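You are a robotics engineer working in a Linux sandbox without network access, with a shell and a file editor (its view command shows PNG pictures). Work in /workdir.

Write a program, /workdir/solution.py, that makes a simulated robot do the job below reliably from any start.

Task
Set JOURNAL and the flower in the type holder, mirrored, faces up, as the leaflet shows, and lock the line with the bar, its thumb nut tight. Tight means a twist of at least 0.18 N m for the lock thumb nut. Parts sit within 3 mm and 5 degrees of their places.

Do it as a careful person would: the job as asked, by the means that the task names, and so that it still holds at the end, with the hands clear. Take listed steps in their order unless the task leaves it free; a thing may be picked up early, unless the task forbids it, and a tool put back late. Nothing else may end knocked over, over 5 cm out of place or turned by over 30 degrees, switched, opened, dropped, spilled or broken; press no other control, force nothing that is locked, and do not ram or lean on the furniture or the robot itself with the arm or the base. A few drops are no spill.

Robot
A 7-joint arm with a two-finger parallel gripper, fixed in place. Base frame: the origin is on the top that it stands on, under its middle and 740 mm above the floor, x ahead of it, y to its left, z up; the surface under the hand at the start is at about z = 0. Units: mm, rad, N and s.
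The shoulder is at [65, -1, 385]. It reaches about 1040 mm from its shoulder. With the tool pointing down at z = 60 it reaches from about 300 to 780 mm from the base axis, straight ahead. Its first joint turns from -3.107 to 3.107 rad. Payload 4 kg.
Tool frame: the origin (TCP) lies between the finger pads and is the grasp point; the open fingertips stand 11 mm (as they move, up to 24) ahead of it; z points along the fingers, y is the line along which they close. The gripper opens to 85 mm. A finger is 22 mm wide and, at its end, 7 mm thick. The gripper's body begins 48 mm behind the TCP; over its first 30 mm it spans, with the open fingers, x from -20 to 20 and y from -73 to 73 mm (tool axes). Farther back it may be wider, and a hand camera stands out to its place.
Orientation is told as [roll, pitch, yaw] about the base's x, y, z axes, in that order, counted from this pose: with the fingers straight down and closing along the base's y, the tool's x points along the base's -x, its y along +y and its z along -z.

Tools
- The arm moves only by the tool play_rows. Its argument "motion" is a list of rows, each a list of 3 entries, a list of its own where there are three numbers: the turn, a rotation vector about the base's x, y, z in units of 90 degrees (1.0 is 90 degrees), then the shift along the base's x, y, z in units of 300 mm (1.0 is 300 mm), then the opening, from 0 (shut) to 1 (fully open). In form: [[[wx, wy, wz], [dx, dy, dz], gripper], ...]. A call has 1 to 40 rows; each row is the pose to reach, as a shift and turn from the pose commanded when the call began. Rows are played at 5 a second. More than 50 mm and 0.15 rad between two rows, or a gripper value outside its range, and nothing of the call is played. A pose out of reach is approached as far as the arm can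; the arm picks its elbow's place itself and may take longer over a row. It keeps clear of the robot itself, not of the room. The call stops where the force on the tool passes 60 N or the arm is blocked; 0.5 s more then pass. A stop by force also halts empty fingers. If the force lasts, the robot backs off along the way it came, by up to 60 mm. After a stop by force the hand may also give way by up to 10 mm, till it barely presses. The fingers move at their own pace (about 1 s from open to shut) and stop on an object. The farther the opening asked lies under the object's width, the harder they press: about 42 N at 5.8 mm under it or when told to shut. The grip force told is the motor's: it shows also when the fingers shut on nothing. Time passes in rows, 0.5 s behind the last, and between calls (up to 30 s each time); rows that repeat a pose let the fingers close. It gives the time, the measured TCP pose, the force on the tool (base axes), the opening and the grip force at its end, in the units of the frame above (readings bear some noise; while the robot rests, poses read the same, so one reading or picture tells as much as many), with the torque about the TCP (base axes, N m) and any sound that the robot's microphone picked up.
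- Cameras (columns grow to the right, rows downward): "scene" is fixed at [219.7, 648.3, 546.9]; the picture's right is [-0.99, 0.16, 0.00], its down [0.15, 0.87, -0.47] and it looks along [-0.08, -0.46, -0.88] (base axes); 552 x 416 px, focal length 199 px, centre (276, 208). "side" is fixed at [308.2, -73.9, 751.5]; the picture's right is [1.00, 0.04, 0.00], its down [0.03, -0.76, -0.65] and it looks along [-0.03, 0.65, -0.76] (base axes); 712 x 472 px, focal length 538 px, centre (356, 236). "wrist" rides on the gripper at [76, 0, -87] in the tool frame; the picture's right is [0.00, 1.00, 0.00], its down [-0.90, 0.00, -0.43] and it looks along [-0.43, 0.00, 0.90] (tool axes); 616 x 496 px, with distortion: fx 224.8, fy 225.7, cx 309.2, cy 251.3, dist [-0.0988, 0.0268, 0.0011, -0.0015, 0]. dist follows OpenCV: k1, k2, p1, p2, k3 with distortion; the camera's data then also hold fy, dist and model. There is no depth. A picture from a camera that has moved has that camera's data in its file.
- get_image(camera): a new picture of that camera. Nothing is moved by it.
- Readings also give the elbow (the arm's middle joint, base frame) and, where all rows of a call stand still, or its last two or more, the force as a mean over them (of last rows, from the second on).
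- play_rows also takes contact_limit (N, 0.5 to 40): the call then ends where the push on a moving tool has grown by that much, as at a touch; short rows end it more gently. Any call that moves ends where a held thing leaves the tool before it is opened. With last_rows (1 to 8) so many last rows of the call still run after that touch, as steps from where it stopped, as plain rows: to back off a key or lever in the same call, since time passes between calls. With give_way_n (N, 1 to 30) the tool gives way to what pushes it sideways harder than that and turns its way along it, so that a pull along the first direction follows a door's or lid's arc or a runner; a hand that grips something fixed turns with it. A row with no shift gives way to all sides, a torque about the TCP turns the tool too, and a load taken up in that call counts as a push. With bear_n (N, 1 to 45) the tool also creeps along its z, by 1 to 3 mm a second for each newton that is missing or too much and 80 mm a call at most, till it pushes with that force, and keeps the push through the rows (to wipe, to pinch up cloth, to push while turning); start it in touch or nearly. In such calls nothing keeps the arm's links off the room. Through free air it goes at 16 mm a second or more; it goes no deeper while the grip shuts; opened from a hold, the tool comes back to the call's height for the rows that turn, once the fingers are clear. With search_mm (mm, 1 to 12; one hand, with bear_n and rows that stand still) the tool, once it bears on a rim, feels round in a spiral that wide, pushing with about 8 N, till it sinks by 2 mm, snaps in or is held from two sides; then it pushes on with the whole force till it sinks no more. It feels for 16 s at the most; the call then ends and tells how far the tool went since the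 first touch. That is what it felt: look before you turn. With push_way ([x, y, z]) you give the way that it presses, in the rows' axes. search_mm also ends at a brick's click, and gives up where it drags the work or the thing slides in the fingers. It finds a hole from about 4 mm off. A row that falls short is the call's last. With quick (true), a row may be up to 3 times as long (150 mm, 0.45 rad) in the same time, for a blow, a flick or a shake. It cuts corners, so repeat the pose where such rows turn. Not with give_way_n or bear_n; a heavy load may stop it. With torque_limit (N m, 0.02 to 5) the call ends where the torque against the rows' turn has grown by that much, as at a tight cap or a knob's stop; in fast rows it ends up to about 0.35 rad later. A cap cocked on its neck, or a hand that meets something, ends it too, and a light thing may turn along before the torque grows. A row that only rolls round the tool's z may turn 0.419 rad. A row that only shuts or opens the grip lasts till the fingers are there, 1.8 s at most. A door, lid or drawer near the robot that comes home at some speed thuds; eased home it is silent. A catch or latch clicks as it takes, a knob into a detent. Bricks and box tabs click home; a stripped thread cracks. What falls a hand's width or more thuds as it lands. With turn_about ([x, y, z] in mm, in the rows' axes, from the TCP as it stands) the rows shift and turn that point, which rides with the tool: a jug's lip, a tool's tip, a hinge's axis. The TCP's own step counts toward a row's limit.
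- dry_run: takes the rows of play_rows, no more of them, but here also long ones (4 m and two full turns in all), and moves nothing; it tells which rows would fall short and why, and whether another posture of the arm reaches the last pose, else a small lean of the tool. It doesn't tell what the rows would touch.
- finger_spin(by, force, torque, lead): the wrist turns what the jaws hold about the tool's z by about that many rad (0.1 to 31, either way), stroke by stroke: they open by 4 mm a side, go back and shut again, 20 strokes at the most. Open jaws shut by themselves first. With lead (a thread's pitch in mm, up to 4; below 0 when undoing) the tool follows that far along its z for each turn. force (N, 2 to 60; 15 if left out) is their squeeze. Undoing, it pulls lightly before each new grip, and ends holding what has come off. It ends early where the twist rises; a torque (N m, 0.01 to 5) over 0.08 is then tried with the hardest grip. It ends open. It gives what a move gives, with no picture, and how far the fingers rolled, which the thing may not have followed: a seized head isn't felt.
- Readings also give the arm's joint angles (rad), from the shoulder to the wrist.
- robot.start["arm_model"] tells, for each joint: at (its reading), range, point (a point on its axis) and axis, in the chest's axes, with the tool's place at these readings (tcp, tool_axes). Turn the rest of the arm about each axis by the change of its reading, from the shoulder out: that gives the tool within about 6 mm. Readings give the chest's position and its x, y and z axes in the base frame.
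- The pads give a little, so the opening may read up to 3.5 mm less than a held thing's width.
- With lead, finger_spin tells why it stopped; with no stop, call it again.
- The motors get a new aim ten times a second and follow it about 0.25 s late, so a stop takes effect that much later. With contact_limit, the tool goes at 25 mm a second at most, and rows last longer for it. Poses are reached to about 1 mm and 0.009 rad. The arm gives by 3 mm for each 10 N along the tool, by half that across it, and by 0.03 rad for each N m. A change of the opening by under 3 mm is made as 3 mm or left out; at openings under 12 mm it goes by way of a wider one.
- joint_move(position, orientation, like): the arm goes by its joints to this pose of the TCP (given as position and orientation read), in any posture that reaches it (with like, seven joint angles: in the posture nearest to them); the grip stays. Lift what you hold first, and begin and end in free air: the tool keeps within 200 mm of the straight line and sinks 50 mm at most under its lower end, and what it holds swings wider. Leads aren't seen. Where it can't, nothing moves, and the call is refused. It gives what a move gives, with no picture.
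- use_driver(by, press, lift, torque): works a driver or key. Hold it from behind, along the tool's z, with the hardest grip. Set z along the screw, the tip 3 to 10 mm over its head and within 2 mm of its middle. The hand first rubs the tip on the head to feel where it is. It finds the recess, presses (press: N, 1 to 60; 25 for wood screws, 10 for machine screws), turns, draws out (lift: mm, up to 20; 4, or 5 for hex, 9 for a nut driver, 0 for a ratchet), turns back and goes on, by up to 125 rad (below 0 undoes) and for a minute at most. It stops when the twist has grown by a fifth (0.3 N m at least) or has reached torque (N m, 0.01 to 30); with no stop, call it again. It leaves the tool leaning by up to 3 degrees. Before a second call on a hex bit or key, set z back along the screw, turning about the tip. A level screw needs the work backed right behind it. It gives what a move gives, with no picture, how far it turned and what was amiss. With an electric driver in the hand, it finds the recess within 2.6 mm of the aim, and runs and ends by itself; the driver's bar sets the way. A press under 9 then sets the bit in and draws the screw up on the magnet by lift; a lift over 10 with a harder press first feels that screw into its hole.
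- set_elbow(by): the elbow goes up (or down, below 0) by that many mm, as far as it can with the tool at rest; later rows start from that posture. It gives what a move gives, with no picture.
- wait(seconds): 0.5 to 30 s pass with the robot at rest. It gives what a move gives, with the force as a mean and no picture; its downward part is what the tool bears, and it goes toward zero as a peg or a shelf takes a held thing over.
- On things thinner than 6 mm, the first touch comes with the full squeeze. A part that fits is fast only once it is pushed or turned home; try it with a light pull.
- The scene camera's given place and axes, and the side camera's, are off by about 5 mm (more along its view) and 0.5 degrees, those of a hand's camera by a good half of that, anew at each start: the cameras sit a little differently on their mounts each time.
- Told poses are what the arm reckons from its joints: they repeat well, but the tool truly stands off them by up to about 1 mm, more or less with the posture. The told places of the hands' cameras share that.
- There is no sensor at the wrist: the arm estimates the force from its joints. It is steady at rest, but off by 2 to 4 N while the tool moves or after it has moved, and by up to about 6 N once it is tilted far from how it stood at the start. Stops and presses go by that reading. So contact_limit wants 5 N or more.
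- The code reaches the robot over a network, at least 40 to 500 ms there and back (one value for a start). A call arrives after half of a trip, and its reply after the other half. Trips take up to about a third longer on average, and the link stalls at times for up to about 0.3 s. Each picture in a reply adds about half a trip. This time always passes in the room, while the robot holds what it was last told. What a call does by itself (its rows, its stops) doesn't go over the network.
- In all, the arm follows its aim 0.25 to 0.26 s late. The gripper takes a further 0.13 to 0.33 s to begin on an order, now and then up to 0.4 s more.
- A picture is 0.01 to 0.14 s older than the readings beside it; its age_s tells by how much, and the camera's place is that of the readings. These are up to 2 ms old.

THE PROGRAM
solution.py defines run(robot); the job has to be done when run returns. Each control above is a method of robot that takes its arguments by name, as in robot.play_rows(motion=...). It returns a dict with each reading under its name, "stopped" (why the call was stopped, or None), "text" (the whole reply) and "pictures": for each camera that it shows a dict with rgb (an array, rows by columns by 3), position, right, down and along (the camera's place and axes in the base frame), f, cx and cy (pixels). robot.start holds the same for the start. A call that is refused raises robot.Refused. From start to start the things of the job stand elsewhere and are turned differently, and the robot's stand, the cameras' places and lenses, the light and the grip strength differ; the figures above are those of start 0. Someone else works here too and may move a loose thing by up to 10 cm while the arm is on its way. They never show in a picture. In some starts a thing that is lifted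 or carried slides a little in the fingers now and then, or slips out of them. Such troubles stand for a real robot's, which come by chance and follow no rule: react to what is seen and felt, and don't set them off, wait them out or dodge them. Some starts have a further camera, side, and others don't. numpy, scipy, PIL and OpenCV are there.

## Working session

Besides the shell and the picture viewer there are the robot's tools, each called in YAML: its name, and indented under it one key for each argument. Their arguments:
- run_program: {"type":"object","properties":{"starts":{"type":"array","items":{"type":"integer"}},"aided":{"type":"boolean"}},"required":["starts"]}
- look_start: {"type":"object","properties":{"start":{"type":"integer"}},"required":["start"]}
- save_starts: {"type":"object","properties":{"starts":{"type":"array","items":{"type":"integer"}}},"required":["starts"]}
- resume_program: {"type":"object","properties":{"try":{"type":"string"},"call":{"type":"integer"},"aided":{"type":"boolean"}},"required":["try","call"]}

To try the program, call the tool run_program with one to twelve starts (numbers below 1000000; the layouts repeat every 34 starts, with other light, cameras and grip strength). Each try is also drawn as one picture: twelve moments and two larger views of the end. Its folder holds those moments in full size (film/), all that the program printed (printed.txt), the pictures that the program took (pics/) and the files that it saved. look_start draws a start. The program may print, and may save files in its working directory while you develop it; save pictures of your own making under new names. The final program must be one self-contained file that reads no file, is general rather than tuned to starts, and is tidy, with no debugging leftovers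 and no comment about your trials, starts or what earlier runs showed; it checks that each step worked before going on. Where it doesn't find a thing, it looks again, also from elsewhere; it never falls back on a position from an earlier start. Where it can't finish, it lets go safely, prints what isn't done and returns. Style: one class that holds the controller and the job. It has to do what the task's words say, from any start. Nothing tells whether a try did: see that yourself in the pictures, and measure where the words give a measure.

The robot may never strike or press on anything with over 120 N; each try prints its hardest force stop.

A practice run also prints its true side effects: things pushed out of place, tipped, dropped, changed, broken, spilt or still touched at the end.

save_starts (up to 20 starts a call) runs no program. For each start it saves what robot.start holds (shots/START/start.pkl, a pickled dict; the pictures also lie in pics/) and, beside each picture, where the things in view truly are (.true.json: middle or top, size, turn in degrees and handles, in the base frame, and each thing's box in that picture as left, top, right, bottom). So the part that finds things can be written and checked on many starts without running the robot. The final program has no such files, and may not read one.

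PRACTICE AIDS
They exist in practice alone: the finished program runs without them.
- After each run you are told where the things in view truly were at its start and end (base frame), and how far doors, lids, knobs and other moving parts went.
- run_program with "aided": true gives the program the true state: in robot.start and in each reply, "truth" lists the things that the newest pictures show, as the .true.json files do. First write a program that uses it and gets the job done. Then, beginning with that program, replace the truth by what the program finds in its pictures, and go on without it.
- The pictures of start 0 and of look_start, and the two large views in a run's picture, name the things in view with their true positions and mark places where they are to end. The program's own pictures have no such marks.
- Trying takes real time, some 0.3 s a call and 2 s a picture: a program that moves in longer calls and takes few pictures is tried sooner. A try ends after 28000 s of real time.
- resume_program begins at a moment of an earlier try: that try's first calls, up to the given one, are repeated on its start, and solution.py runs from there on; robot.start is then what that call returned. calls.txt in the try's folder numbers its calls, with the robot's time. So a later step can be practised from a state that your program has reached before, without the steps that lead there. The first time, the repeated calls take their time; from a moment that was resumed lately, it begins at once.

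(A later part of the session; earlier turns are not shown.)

```bash
cd /workdir && cp core.py core_v12.py && wc -l core.py && cat runs/052_start149/log.txt | tail -60; ls runs/052_start149
```

```text
1459 core.py
   SIGHT bar True [0.83, 0.85] (-55.2 7.1 40.0|-45.3 t0.0) TRUE (-55.5 7.5 43.0|-44.8 t0.0) tilt 0
   PLAN bar (-13.5 0.0 29.1|180.0 t8.6) fits
429 339s  travel [389.5, 163.6, 147.8] e[ 0.2 -0.   0.8] F [0.5, 1.5, -0.1] o 32.8 0.1 j -0.1 0.5 0.4 j7 1.3 el [260. 106. 739.] 
430 pic 133 sight
   SIGHT bar True [0.84, 0.84] (-53.8 5.9 40.0|134.5 t0.0) TRUE (-55.5 7.5 43.0|-44.8 t0.0) tilt 0
   PLAN bar (-10.0 0.0 27.7|0.0 t0.0) fits
432 341s  travel [415.1, 137.3, 142.8] e[-0.1 -0.1  0.1] F [-0.1, 0.7, -0.5] o 32.8 0.1 j -0.3 0.4 0.5 j7 1.6 el [304.  31. 726.] 
433 pic 134 sight
   SIGHT bar True [0.82, 0.85] (-55.3 7.1 40.0|-45.4 t0.0) TRUE (-55.5 7.5 43.0|-44.8 t0.0) tilt 0
   PLAN bar (-13.5 0.0 29.1|180.0 t8.6) fits
435 343s  travel [389.2, 164.0, 147.1] e[-0.1  0.3  0.1] F [2.0, -0.8, -1.3] o 32.8 0.1 j -0.1 0.5 0.4 j7 1.3 el [261. 107. 739.] 
436 pic 135 sight
   SIGHT bar True [0.84, 0.84] (-53.7 5.7 40.0|134.6 t0.0) TRUE (-55.5 7.5 43.0|-44.8 t0.0) tilt 0
   PLAN bar (-10.0 0.0 27.7|0.0 t0.0) fits
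438 345s  travel [415.2, 137.6, 142.5] e[-0.1  0.3 -0.2] F [1.1, 1.2, 0.3] o 32.8 0.1 j -0.3 0.4 0.5 j7 1.6 el [304.  31. 726.] 
439 pic 136 sight
   SIGHT bar True [0.82, 0.85] (-55.2 7.1 40.0|-45.3 t0.0) TRUE (-55.5 7.5 43.0|-44.8 t0.0) tilt 0
   PLAN bar (-13.5 0.0 29.1|180.0 t8.6) fits
441 346s  travel [389.5, 163.7, 147.1] e[0.2 0.  0.1] F [-0.5, 0.2, -0.8] o 32.8 0.1 j -0.1 0.5 0.4 j7 1.3 el [262. 105. 739.] 
442 pic 137 sight
   SIGHT bar True [0.84, 0.85] (-54.3 5.7 40.0|134.4 t0.0) TRUE (-55.5 7.5 43.0|-44.8 t0.0) tilt 0
   PLAN bar (-10.0 0.0 27.7|0.0 t0.0) fits
444 348s  travel [414.5, 137.0, 142.2] e[-0.2 -0.2 -0.5] F [1.6, 0.8, -0.9] o 32.8 0.0 j -0.3 0.4 0.5 j7 1.6 el [304.  31. 726.] 
445 pic 138 sight
   SIGHT bar True [0.82, 0.85] (-55.3 7.1 40.0|-45.2 t0.0) TRUE (-55.5 7.5 43.0|-44.8 t0.0) tilt 0
   PLAN bar (-13.5 0.0 29.1|180.0 t8.6) fits
447 350s  travel [389.3, 163.3, 146.8] e[ 0.1 -0.4 -0.2] F [0.0, 0.0, -0.1] o 32.8 0.0 j -0.1 0.5 0.4 j7 1.3 el [263. 104. 738.] 
448 pic 139 sight
   SIGHT bar True [0.83, 0.84] (-53.8 5.8 40.0|134.8 t0.0) TRUE (-55.5 7.5 43.0|-44.8 t0.0) tilt 0
   PLAN bar (-10.0 0.0 27.7|0.0 t0.0) fits
450 352s  travel [415.4, 137.4, 142.7] e[ 0.1 -0.  -0. ] F [0.0, -0.2, -0.3] o 32.8 0.1 j -0.3 0.4 0.5 j7 1.6 el [305.  30. 726.] 
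Traceback (most recent call last):
  File "solution.py", line 1546, in run
    try: s.job.run()
         ~~~~~~~~~^^
  File "solution.py", line 1445, in run
    self.work()
    ~~~~~~~~~^^
  File "solution.py", line 1437, in work
    self.step(name)
    ~~~~~~~~~^^^^^^
  File "solution.py", line 1407, in step
    elif name not in FALLEN and not self.sight(name):
                                    ~~~~~~~~~~^^^^^^
  File "solution.py", line 1520, in w
    r = f(self, *a, **k); log('  ', name.upper(), *after(self, r, *a)); return r
  File "solution.py", line 1045, in sight
    view, near = self.look(between_fingers=True), self.places[name]
                 ~~~~~~~~~^^^^^^^^^^^^^^^^^^^^^^
  File "solution.py", line 1492, in dlook
    v = _look(self, *a, **k); d = {k: x for k, x in vars(v).items() if k != 'tint'}; d['truth'] = self.robot.raw.get('truth')
  File "solution.py", line 760, in look
    picture = self.robot.get_image(camera="wrist")["pictures"]["wrist"]
              ~~~~~~~~~~~~~~~~~~~~^^^^^^^^^^^^^^^^
  File "solution.py", line 1475, in g
    assert s.n < LIMIT, 'limit'
           ^^^^^^^^^^^
AssertionError: limit

END ['bar', 'nut'] cpu 56
calls.txt
film
film.png
log.txt
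pics
printed.txt
solution.py
v001.pkl
v002.pkl
v003.pkl
v004.pkl
v005.pkl
v006.pkl
v007.pkl
v008.pkl
v009.pkl
v010.pkl
v011.pkl
v012.pkl
v013.pkl
v014.pkl
v015.pkl
v016.pkl
v017.pkl
v018.pkl
v019.pkl
v020.pkl
v021.pkl
v022.pkl
v023.pkl
v024.pkl
v025.pkl
v026.pkl
v027.pkl
v028.pkl
v029.pkl
v030.pkl
v031.pkl
v032.pkl
v033.pkl
v034.pkl
v035.pkl
v036.pkl
v037.pkl
v038.pkl
v039.pkl
v040.pkl
v041.pkl
v042.pkl
v043.pkl
v044.pkl
v045.pkl
v046.pkl
v047.pkl
v048.pkl
v049.pkl
v050.pkl
v051.pkl
v052.pkl
v053.pkl
v054.pkl
v055.pkl
v056.pkl
v057.pkl
v058.pkl
v059.pkl
v060.pkl
v061.pkl
v062.pkl
v063.pkl
v064.pkl
v065.pkl
v066.pkl
v067.pkl
v068.pkl
v069.pkl
v070.pkl
v071.pkl
v072.pkl
v073.pkl
v074.pkl
v075.pkl
v076.pkl
v077.pkl
v078.pkl
v079.pkl
v080.pkl
v081.pkl
v082.pkl
v083.pkl
v084.pkl
v085.pkl
v086.pkl
v087.pkl
v088.pkl
v089.pkl
v090.pkl
v091.pkl
v092.pkl
v093.pkl
v094.pkl
v095.pkl
v096.pkl
v097.pkl
v098.pkl
v099.pkl
v100.pkl
v101.pkl
v102.pkl
v103.pkl
v104.pkl
v105.pkl
v106.pkl
v107.pkl
v108.pkl
v109.pkl
v110.pkl
v111.pkl
v112.pkl
v113.pkl
v114.pkl
v115.pkl
v116.pkl
v117.pkl
v118.pkl
v119.pkl
v120.pkl
v121.pkl
v122.pkl
v123.pkl
v124.pkl
v125.pkl
v126.pkl
v127.pkl
v128.pkl
v129.pkl
v130.pkl
v131.pkl
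v132.pkl
v133.pkl
v134.pkl
v135.pkl
v136.pkl
v137.pkl
v138.pkl
v139.pkl
```

```bash
cd /workdir && sed -n 1,420p core.py
```

```text
"""Sets JOURNAL and the flower in the type holder and locks the line with the bar and its thumb nut.

All looking is done with the wrist camera, by matching models of the things against its pictures. The parts are
handled one at a time: found, measured from close up, taken, measured again in the fingers and seated by touch.
A part that has been moved or has slipped is searched for, stood up again if it has fallen over, and taken anew.
Units are mm, rad and N; poses are 4 x 4 matrices in the base frame unless another frame is named.
"""
from collections import Counter
from contextlib import suppress
from itertools import product
from types import SimpleNamespace as Record

import cv2
import numpy as np
from numpy.linalg import inv, norm
from scipy.ndimage import binary_opening, distance_transform_edt, map_coordinates, maximum_filter
from scipy.optimize import least_squares
from scipy.spatial.transform import Rotation

# ---------------------------------------------------------------- poses


def wrap(angle):
    return (angle + np.pi) % (2 * np.pi) - np.pi


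def degrees(first, last, step):
    """The angles from first to last, which are given in degrees."""
    return np.radians(np.arange(first, last + step / 2, step))


def pose(at=(0, 0, 0), turn=(0, 0, 0)):
    result = np.eye(4)
    result[:3, :3], result[:3, 3] = Rotation.from_rotvec(turn).as_matrix(), at
    return result


def shift(x=0.0, y=0.0, z=0.0):
    return pose((x, y, z))


def upright(at, yaw):
    return pose(at, (0, 0, yaw))


def spun(yaw):
    return upright((0, 0, 0), yaw)


def raised(frame, by):
    return shift(z=by) @ frame


def hand(at, yaw, lean=0.0):
    """The tool, fingers down, its camera on the side yaw, the fingers leaning toward that side."""
    return upright(at, yaw) @ pose(turn=(0, -lean, 0)) @ pose(turn=(np.pi, 0, 0))


def apply(frame, points):
    return np.asarray(points, float) @ frame[:3, :3].T + frame[:3, 3]


def turn_of(frame):
    return Rotation.from_matrix(frame[:3, :3]).as_rotvec()


def yaw_of(frame):
    return np.arctan2(frame[1, 0], frame[0, 0])


def distance(a, b):
    return norm((a - b)[:3, 3])


def close_to(frame, others, within=20):
    return any(norm((frame - other)[:2, 3]) < within for other in others)


def blend(a, b, share):
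    """The pose that share of the way from a to b."""
    result = pose(turn=share * turn_of(b @ inv(a))) @ a
    result[:3, 3] = a[:3, 3] + share * (b - a)[:3, 3]
    return result


def box(x, y, z):
    """The points with all combinations of these coordinates."""
    return np.array(list(product(x, y, z)), float)


def block(length, width, height, margin=0):
    """The corners of a block that stands on the origin."""
    x, y = length / 2 + margin, width / 2 + margin
    return box((-x, x), (-y, y), (0, height))


def ring(radius, z, x=0.0, y=0.0, count=24):
    t = np.arange(count) * 2 * np.pi / count
    return np.c_[x + radius * np.cos(t), y + radius * np.sin(t), np.full(count, z)]


# ---------------------------------------------------------------- the arm and its hand

SHOULDER = np.array([60.0, 0.0, 385.0])
UPPER_ARM, FOREARM = 420.8, 314.5
WRIST = (0, 0, -309.5)  # in the tool's frame
ROBOT_PLATE = (shift(12.5, 45, 82), (220, 366, 26))  # it overhangs the table: so far above and below its middle
FULL_OPENING = 85
HOVER = shift(-25, 0, -75)  # from a grasp to where the camera sees the part between the fingers
CLEARANCE = 10
MAP_REACH, MAP_STEP = 1000, 5  # the map of the table


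def bearing(point):
    return np.arctan2(point[1] - SHOULDER[1], point[0] - SHOULDER[0])


def stretch(tool):
    """The distance from the shoulder to the wrist."""
    return norm(apply(tool, WRIST) - SHOULDER)


def wrist_twist(tool):
    """About the angle of the last joint with the elbow up."""
    return wrap(yaw_of(tool) - bearing(apply(tool, WRIST)))


def wrist_bend(tool):
    """About the angle between the forearm and the tool with the elbow up."""
    wrist, far = apply(tool, WRIST), stretch(tool)
    at_wrist = np.arccos(np.clip((far ** 2 + FOREARM ** 2 - UPPER_ARM ** 2) / (2 * far * FOREARM), -1, 1))
    rise, side = np.arcsin((wrist - SHOULDER)[2] / far) - at_wrist, bearing(wrist)
    return np.arccos(tool[:3, 2] @ (np.cos(rise) * np.cos(side), np.cos(rise) * np.sin(side), np.sin(rise)))


def strain(tool):
    """A cost that grows toward the ends of the arm's reach, with room to lift, and of the last joints' ranges."""
    twist, bend, far = abs(wrist_twist(tool)), wrist_bend(tool), stretch(tool)
    near = min(far, stretch(raised(tool, 80)))
    beyond = twist > 2.75 or near < 250 or far > 730
    return 0.04 * twist ** 2 + 0.05 * max(0, far - 712, 280 - near) + 3 * max(0, bend - 1.6) + 10 * beyond


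def over(point, height, yaw=None, ahead=76):
    """A pose at that height with the point in front of the fingers, leaning as far as the arm's reach needs."""
    yaw = bearing(point) if yaw is None else yaw
    for lean in sorted(np.arange(-0.7, 0.71, 0.05), key=abs):
        tool = hand(point, yaw, lean) @ shift(-ahead, 0, -height)
        if 275 < stretch(tool) < 715:
            return tool
    return hand(point, yaw) @ shift(-ahead, 0, -height)


def near_base(side):
    """A place for the tool, high and close to the base, where the arm is clear of the room."""
    return apply(upright(SHOULDER * [1, 1, 0], side), (340, 0, 320))


def tip_reach(opening):
    """How far the fingertips stand ahead of the tool's origin."""
    return np.interp(opening, (0, 25, 35, 60, 85), (24, 23.6, 22.8, 18.6, 11))


def hand_points(opening):
    """Points all over the outside of the hand, in the tool's frame."""
    y, tip, across = opening / 2, tip_reach(opening), np.linspace(-11, 11, 5)
    finger = np.vstack([box(across, (y, y + 4, y + 7), (tip,)),
                        box(across, (y, y + 13), tip - np.array([9, 18, 27])),
                        box((-15, 0, 15), (y + 20,), (tip - 35,)),
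                        box((-18, 0, 18), (min(y + 32, 70), min(y + 43, 73)), (tip - 50, tip - 75))])
    camera = box((-55, -20, 40, 70, 100), (-40, 0, 40), (-82, -125))
    wrist = [ring(50, z, count=8) for z in (-190, -260, -340)]
    return np.vstack([finger, finger * [1, -1, 1], camera, *wrist])


def cells(points):
    """The columns and rows of points in the map of the table."""
    return np.round((np.clip(points[:, :2], -MAP_REACH, MAP_REACH) + MAP_REACH) / MAP_STEP).astype(np.int32)


def height_map(boxes, margin):
    """A map of the tops of boxes, each given by the frame of its foot and its size."""
    heights = np.zeros((2 * MAP_REACH // MAP_STEP + 1,) * 2, np.float32)
    for frame, size in sorted(boxes, key=lambda b: b[0][2, 3] + b[1][2]):
        outline = cv2.convexHull(cells(apply(frame, block(*size, margin))))
        cv2.fillConvexPoly(heights, outline, float(frame[2, 3] + size[2]))
    return heights


# ---------------------------------------------------------------- the things, in their own frames

# Pictures are compared in tints: log red/green, log green/blue and a little log brightness, against the background's.
TINT = np.array([[1, -1, 0], [0, 1, -1], [0, 0.15, 0]], np.float32).T
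WOOD, STEEL, LABEL, NAVY = (0.22, 0.08, -0.17), (-0.06, -0.15, -0.07), (0.02, 0, -0.02), (-0.22, -0.42, -0.17)
BEECH, BRASS, FACE, GOLD = (0.14, 0.1, -0.04), (0.25, 0.48, -0.11), (-0.11, -0.18, -0.11), (-0.05, 0.33, 0.08)

# A shape is drawn as convex blobs, each with a tint. It is compared with pictures in the plane at its level, within
# half of its origin, with weights for the three parts of the tint.


def arc(radius, x, y, first, last):
    return [(x + radius * np.cos(t), y + radius * np.sin(t)) for t in np.radians(np.linspace(first, last, 13))]


def drum(radius, first, last):
    """A slice, between two values of x, of the nut as it stands on its rim."""
    return apply(pose((0, 0, 12.25), (0, np.pi / 2, 0)), np.vstack([ring(radius, first), ring(radius, last)]))


def type_shape(width, *lines, dots=()):
    """A standing type with these lines and dots on its face."""
    body = block(width, 17, 23)
    strokes = [(a, b) for line in lines for a, b in zip(line, line[1:])]
    gold = [np.vstack([ring(1.4, 23, *a, 8), ring(1.4, 23, *b, 8)]) for a, b in strokes]
    gold += [ring(radius, 23, x, y) for radius, x, y in dots]
    blobs = [(body, BRASS), (body[1::2], FACE)] + [(points, GOLD) for points in gold]
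    return Record(size=(width, 17, 23), half=(width / 2 + 1, 9.5), level=23, weights=(0.5, 0.5, 6), blobs=blobs)


def fallen_shape(size, colour, weights, on_side=False):
    """A part that has fallen over; a type on its side has its face toward +x."""
    return Record(size=size, half=(size[0] / 2 + 14, size[1] / 2 + 7), level=size[2], weights=weights,
                  on_side=on_side, blobs=[(block(*size), colour)])


def face(shape, weights):
    """The face of a type without its surroundings."""
    return Record(half=(shape.size[0] / 2 - 0.3, 8.2), level=shape.level, weights=weights, blobs=shape.blobs)


def hole(radius, level):
    return Record(half=(radius + 4.4, radius + 3.6), level=level, weights=(0, 0, 1),
                  blobs=[(ring(radius, level), (0, 0, -0.2))])


# The holder's x runs from the stud to the closed end; the label lies on its -y side.
HOLDER = Record(half=(128, 44), level=28, weights=(1, 1, 1), blobs=[
    (box((-119.5, 119.5), (-34.6, 34.6), (0, 28)), WOOD),
    (box((26, 100.3), (-31.2, -18.9), (28,)), LABEL),
    (box((-94.2, -30.3), (-15, 15), (28, 43)), STEEL),
    (box((-30.3, 103.2), (-15, 15), (28, 50)), STEEL)])
CASE = Record(half=(112, 95), level=11, weights=(1, 0, 0), blobs=[(block(200, 165, 11), BEECH)])
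SHAPES = {
    "J": type_shape(11.1, [(-2.55, 5.6)] + arc(3, 0.45, -2.6, 180, 360)),
    "O": type_shape(16.4, arc(5.7, 0, 0, 0, 180), arc(5.7, 0, 0, 180, 360)),
    "U": type_shape(15, [(-5, 5.7)] + arc(5, 0, -0.9, 180, 360) + [(5, 5.7)]),
    "R": type_shape(14, [(4.3, -5.7), (4.3, 5.5)] + arc(3, -1.3, 2.5, 90, 270) + [(4.3, -0.5)],
                    [(-0.5, -0.5), (-4.3, -6)]),
    "N": type_shape(15.7, [(-5.3, 5.7), (-5.3, -5.7), (5.3, 5.7), (5.3, -5.7)]),
    "A": type_shape(17.3, [(-6.3, -5.9), (0, 5.5), (6.3, -5.9)], [(-4.4, -2.6), (4.4, -2.6)]),
    "L": type_shape(12, [(2.6, 5.7), (2.6, -5.7), (-4.1, -5.7)]),
    "flower": type_shape(19, dots=[(1.75, 0, 0)] + [(2.25, x, y) for x, y, _ in ring(4.9, 0, count=6)]),
    "D": type_shape(14, [(4.4, -5.7), (4.4, 5.7)] + arc(5.7, 0.7, 0, 90, 270) + [(4.4, -5.7)]),
    "E": type_shape(13, [(-3.7, 5.7), (3.7, 5.7), (3.7, -5.7), (-3.7, -5.7)], [(-2.5, 0), (3.7, 0)]),
    "T": type_shape(13, [(-4.6, 5.7), (4.6, 5.7)], [(0, 5.7), (0, -5.7)]),
    "bar": Record(size=(59.5, 16.6, 9), half=(37, 15), level=9, weights=(1, 1, 0.5),
                  blobs=[(block(59.5, 16.6, 9), NAVY), (ring(3.3, 9, -10), (-0.05, -0.15, -0.25))]),
    "nut": Record(size=(24.5, 24.5, 12), half=(19, 19), level=12, weights=(1, 1, 0.4),
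                  blobs=[(ring(12.25, 12), (-0.04, -0.14, -0.03)), (ring(3.1, 12), (-0.01, -0.05, -0.22))]),
}
LINE = ["J", "O", "U", "R", "N", "A", "L", "flower"]
SPARES = ["D", "E", "T"]
TYPES = LINE + SPARES
SYMMETRY = {"O": np.pi / 2, "N": np.pi, "flower": np.pi}

# Fallen things go by their kind and size; which letter a fallen type bears is seen once it stands again.
ASKEW = ("type", (17, 17, 23))
BAR_ON_EDGE = ("bar", (9, 59.5, 16.6))
NUT_ON_RIM = ("nut", (12, 24.5, 24.5))
NUT_OVERTURNED = ("overturned nut", (24.5, 24.5, 12))
FALLEN = {("type", size): fallen_shape(size, BRASS, (0, 1, 0.7), on_side=size[2] < 23)
          for width in (15, 11, 13, 17, 19) for size in ((21, 17, width), (21, width, 17), (width, 17, 23))}
FALLEN[BAR_ON_EDGE] = fallen_shape(BAR_ON_EDGE[1], NAVY, (1, 1, 0.5))
FALLEN[NUT_ON_RIM] = fallen_shape(NUT_ON_RIM[1], STEEL, (1, 1, 0.4))
FALLEN[NUT_ON_RIM].blobs = [(drum(9.75, -6, -3), STEEL), (drum(12.25, -3, 6), STEEL)]  # its underside toward -x
FALLEN[NUT_OVERTURNED] = fallen_shape(NUT_OVERTURNED[1], STEEL, (1, 1, 0.4), on_side=True)
SHAPES.update(FALLEN)

# How parts look between the fingers, and on the holder, where their outlines are lost.
IN_HAND = {name: face(SHAPES[name], (0, 1, 1.5)) for name in LINE}
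IN_HAND.update(bar=hole(3.3, 9), nut=hole(3.1, 12))
FACES = {name: face(SHAPES[name], (0.5, 0.5, 6)) for name in TYPES}
FACES.update(nut=IN_HAND["nut"])

# Where things belong, in the holder's frame.
FLOOR, STUD, STUD_TOP = 40, -70.2, 60
SEATS = {name: shift(x, 0, FLOOR) for name, x in zip(LINE, (87.1, 73.3, 57.4, 42.8, 27.7, 10.9, -3.9, -19.5))}
SEATS.update(bar=shift(STUD + 9.9, 0, FLOOR), nut=shift(STUD, 0, FLOOR + 9))
BAR_HOLE = shift(-10)
PITCH = 1.25
TIGHT = 0.19  # N m

# The holder and the case as obstacles: x, y and size.
HOLDER_BOXES = [(0, 0, (239, 69.2, 28)), (36.5, 0, (133.6, 30, 50)), (-62.2, 0, (64, 30, 43)),
                (STUD, 0, (6, 6, STUD_TOP))]
CASE_BOXES = [(0, 0, (200, 165, 5)), (97, 0, (6, 165, 11)), (-97, 0, (6, 165, 11)),
              (0, 79.5, (200, 6, 11)), (0, -79.5, (200, 6, 11))]

# ---------------------------------------------------------------- grasps, in the frame of the part


def grasp_at(tool, cost, span, fits, rough=False, tipped=np.eye(4)):
    """A way to take a part across that span. If it fits, the part can go straight to its seat, or be tipped up."""
    opening = span + (22 if rough else 16)
    return Record(tool=tool, cost=cost, span=span, opening=opening, fits=fits, rough=rough, tipped=tipped)


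def overhang(name, tool):
    """How far the fingers stand out beyond the side of a type that is to meet its neighbour."""
    return apply(tool, box((-11, 11), (0,), (12, 24)))[:, 0].max() - SHAPES[name].size[0] / 2


def plain_grasps(name):
    """Ways to take a part by two opposite sides."""
    length, width, tall = SHAPES[name].size
    height = 12.5 if name in TYPES else 4 if name == "bar" else max(3, tall - 17)
    for turn in degrees(0, 345, 15) if name == "nut" else degrees(0, 270, 90):
        lengthwise = name != "nut" and abs(np.sin(turn)) > 0.5
        span = length if lengthwise else width
        for lean in 0.05 * np.arange(-14, 15):
            tool, slight = hand((0, 0, 0), 0, lean), abs(lean) < 0.16
            tips = apply(tool, box((-11, 11), (0,), (tip_reach(span),)))
            low = tips[tips[:, 2].argmin()]
            x = -tips[:, 0].mean() if slight else -low[0] - 4 * np.sign(lean)
            tool = spun(turn) @ shift(x, 0, height - low[2]) @ tool
            if name == "bar" and not lengthwise:
                tool = BAR_HOLE @ tool
            if slight and not lengthwise and name in LINE[1:]:
                tool = shift(-overhang(name, tool) - 1) @ tool
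            fits = not lengthwise and {"bar": slight, "nut": lean == 0}.get(name, name not in FALLEN)
            yield grasp_at(tool, 2 * abs(lean), span, fits)


def rough_grasps(name):
    """Ways to get any hold of a part that lies against something, so as to put it down in the open."""
    length, width, tall = SHAPES[name].size
    for turn, side, height in product(degrees(0, 345, 15), (0, 7, -7), (3, 11.5)):
        span = length * abs(np.sin(turn)) + width * abs(np.cos(turn))
        if height < tall - 1 and span < 30:
            tool = hand((0, 0, height), turn) @ shift(side, 0, -tip_reach(span))
            cost = 1.2 + 0.05 * abs(side) + 0.5 * abs(np.sin(2 * turn)) + 2 / (tall - height)
            yield grasp_at(tool, cost, span, fits=False, rough=True)


def righting_grasps(name):
    """Ways to take a fallen part and tip it over its -x edge, with the fingertips off the table before and after."""
    length, width, tall = FALLEN[name].size
    if name == NUT_OVERTURNED:
        angle, ways = np.pi / 2, [(np.pi, 1.05, spin) for spin in degrees(0, 330, 30)]
    elif FALLEN[name].on_side:
        angle, ways = np.pi / 2, [(np.pi, 0.92, 0), (0, -0.65, 0)]
    else:
        angle, ways = 0.92, [(0, 0, 0), (np.pi, 0.46, 0)]
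    tipped = pose((-length / 2, 0, 0), (0, -angle, 0)) @ shift(length / 2)
    for turn, lean, spin in ways:
        z = 2.5 + 11 * np.sin(abs(lean)) if lean else tall / 2 - 4
        x = (2.5 + 11 * np.sin(angle - abs(lean)) - z * np.cos(angle)) / np.sin(angle) - length / 2
        tool = spun(spin) @ hand((x, 0, z), turn, lean) @ shift(z=-tip_reach(width))
        yield grasp_at(tool, 0, width, fits=True, tipped=tipped @ spun(-spin))


def grasps(name):
    return [*plain_grasps(name), *rough_grasps(name), *(righting_grasps(name) if name in FALLEN else ())]


# ---------------------------------------------------------------- pictures


def project(view, points, camera=None):
    """The pixels at which a view shows points."""
    q = apply(inv(view.camera if camera is None else camera), points)
    depth = np.maximum(q[..., 2], 0.42 * norm(q, axis=-1))
    x, y = q[..., 0] / depth, q[..., 1] / depth
    k1, k2, p1, p2, k3 = view.dist
    r = x * x + y * y
    gain = 1 + r * (k1 + r * (k2 + r * k3))
    bent = [x * gain + 2 * p1 * x * y + p2 * (r + 2 * x * x), y * gain + p1 * (r + 2 * y * y) + 2 * p2 * x * y]
    return np.stack(bent, -1) * view.focal + view.centre


def clear_of_hand(view, pixels):
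    """Which pixels lie in the part of the picture that the hand leaves free."""
    u, v = pixels[..., 0], pixels[..., 1]
    return (u > 2) & (u < 613) & (v > 3) & (v < view.last_row + 0.4 * np.maximum(abs(u - 309) - 90, 0))


def flatten(view, image, plane, half, step):
    """Resamples an image onto the x-y plane of a frame; also tells which cells the camera sees."""
    x, y = np.meshgrid(*(np.arange(-round(h / step), round(h / step) + 1) * step for h in half))
    pixels = project(view, apply(plane, np.stack([x, y, 0 * x], -1))).astype(np.float32)
    flat = cv2.remap(image, pixels, None, cv2.INTER_CUBIC, borderMode=cv2.BORDER_REPLICATE)
    return flat, clear_of_hand(view, pixels)


def render(shape, eye, step):
    """How a shape, seen from the point eye, should look in the plane at its level."""
    size = np.round(np.array(shape.half) / step).astype(int)
    pattern = np.zeros((3 * (2 * size[1] + 1), 3 * (2 * size[0] + 1), 3), np.float32)
    for points, colour in shape.blobs:
        flat = eye[:2] + (points[:, :2] - eye[:2]) * ((shape.level - eye[2]) / (points[:, 2:] - eye[2]))
        corners = np.round(16 * (3 * (flat / step + size) + 1)).astype(np.int32)
        cv2.fillConvexPoly(pattern, cv2.convexHull(corners), colour, shift=4)
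    return cv2.GaussianBlur(pattern, (0, 0), 2.5)[1::3, 1::3] * np.float32(shape.weights)


def softened(view, shape, near, step):
    """A view's tints, weighted for a shape and blurred for sampling with that step."""
    pixel = distance(view.camera, near) / view.focal[0]
    return cv2.GaussianBlur(view.tint, (0, 0), max(0.3, 0.4 * step / pixel)) * np.float32(shape.weights)


def best_of(matches):
    return max(matches, key=lambda found: found.score)


def match(view, shape, near, reach, step, turns, count=1):
    """The best poses of a shape within reach of the pose near, turned about its z by one of the turns."""
    image, found = softened(view, shape, near, step), []
    for turn in turns:
        frame = near @ spun(turn)
```

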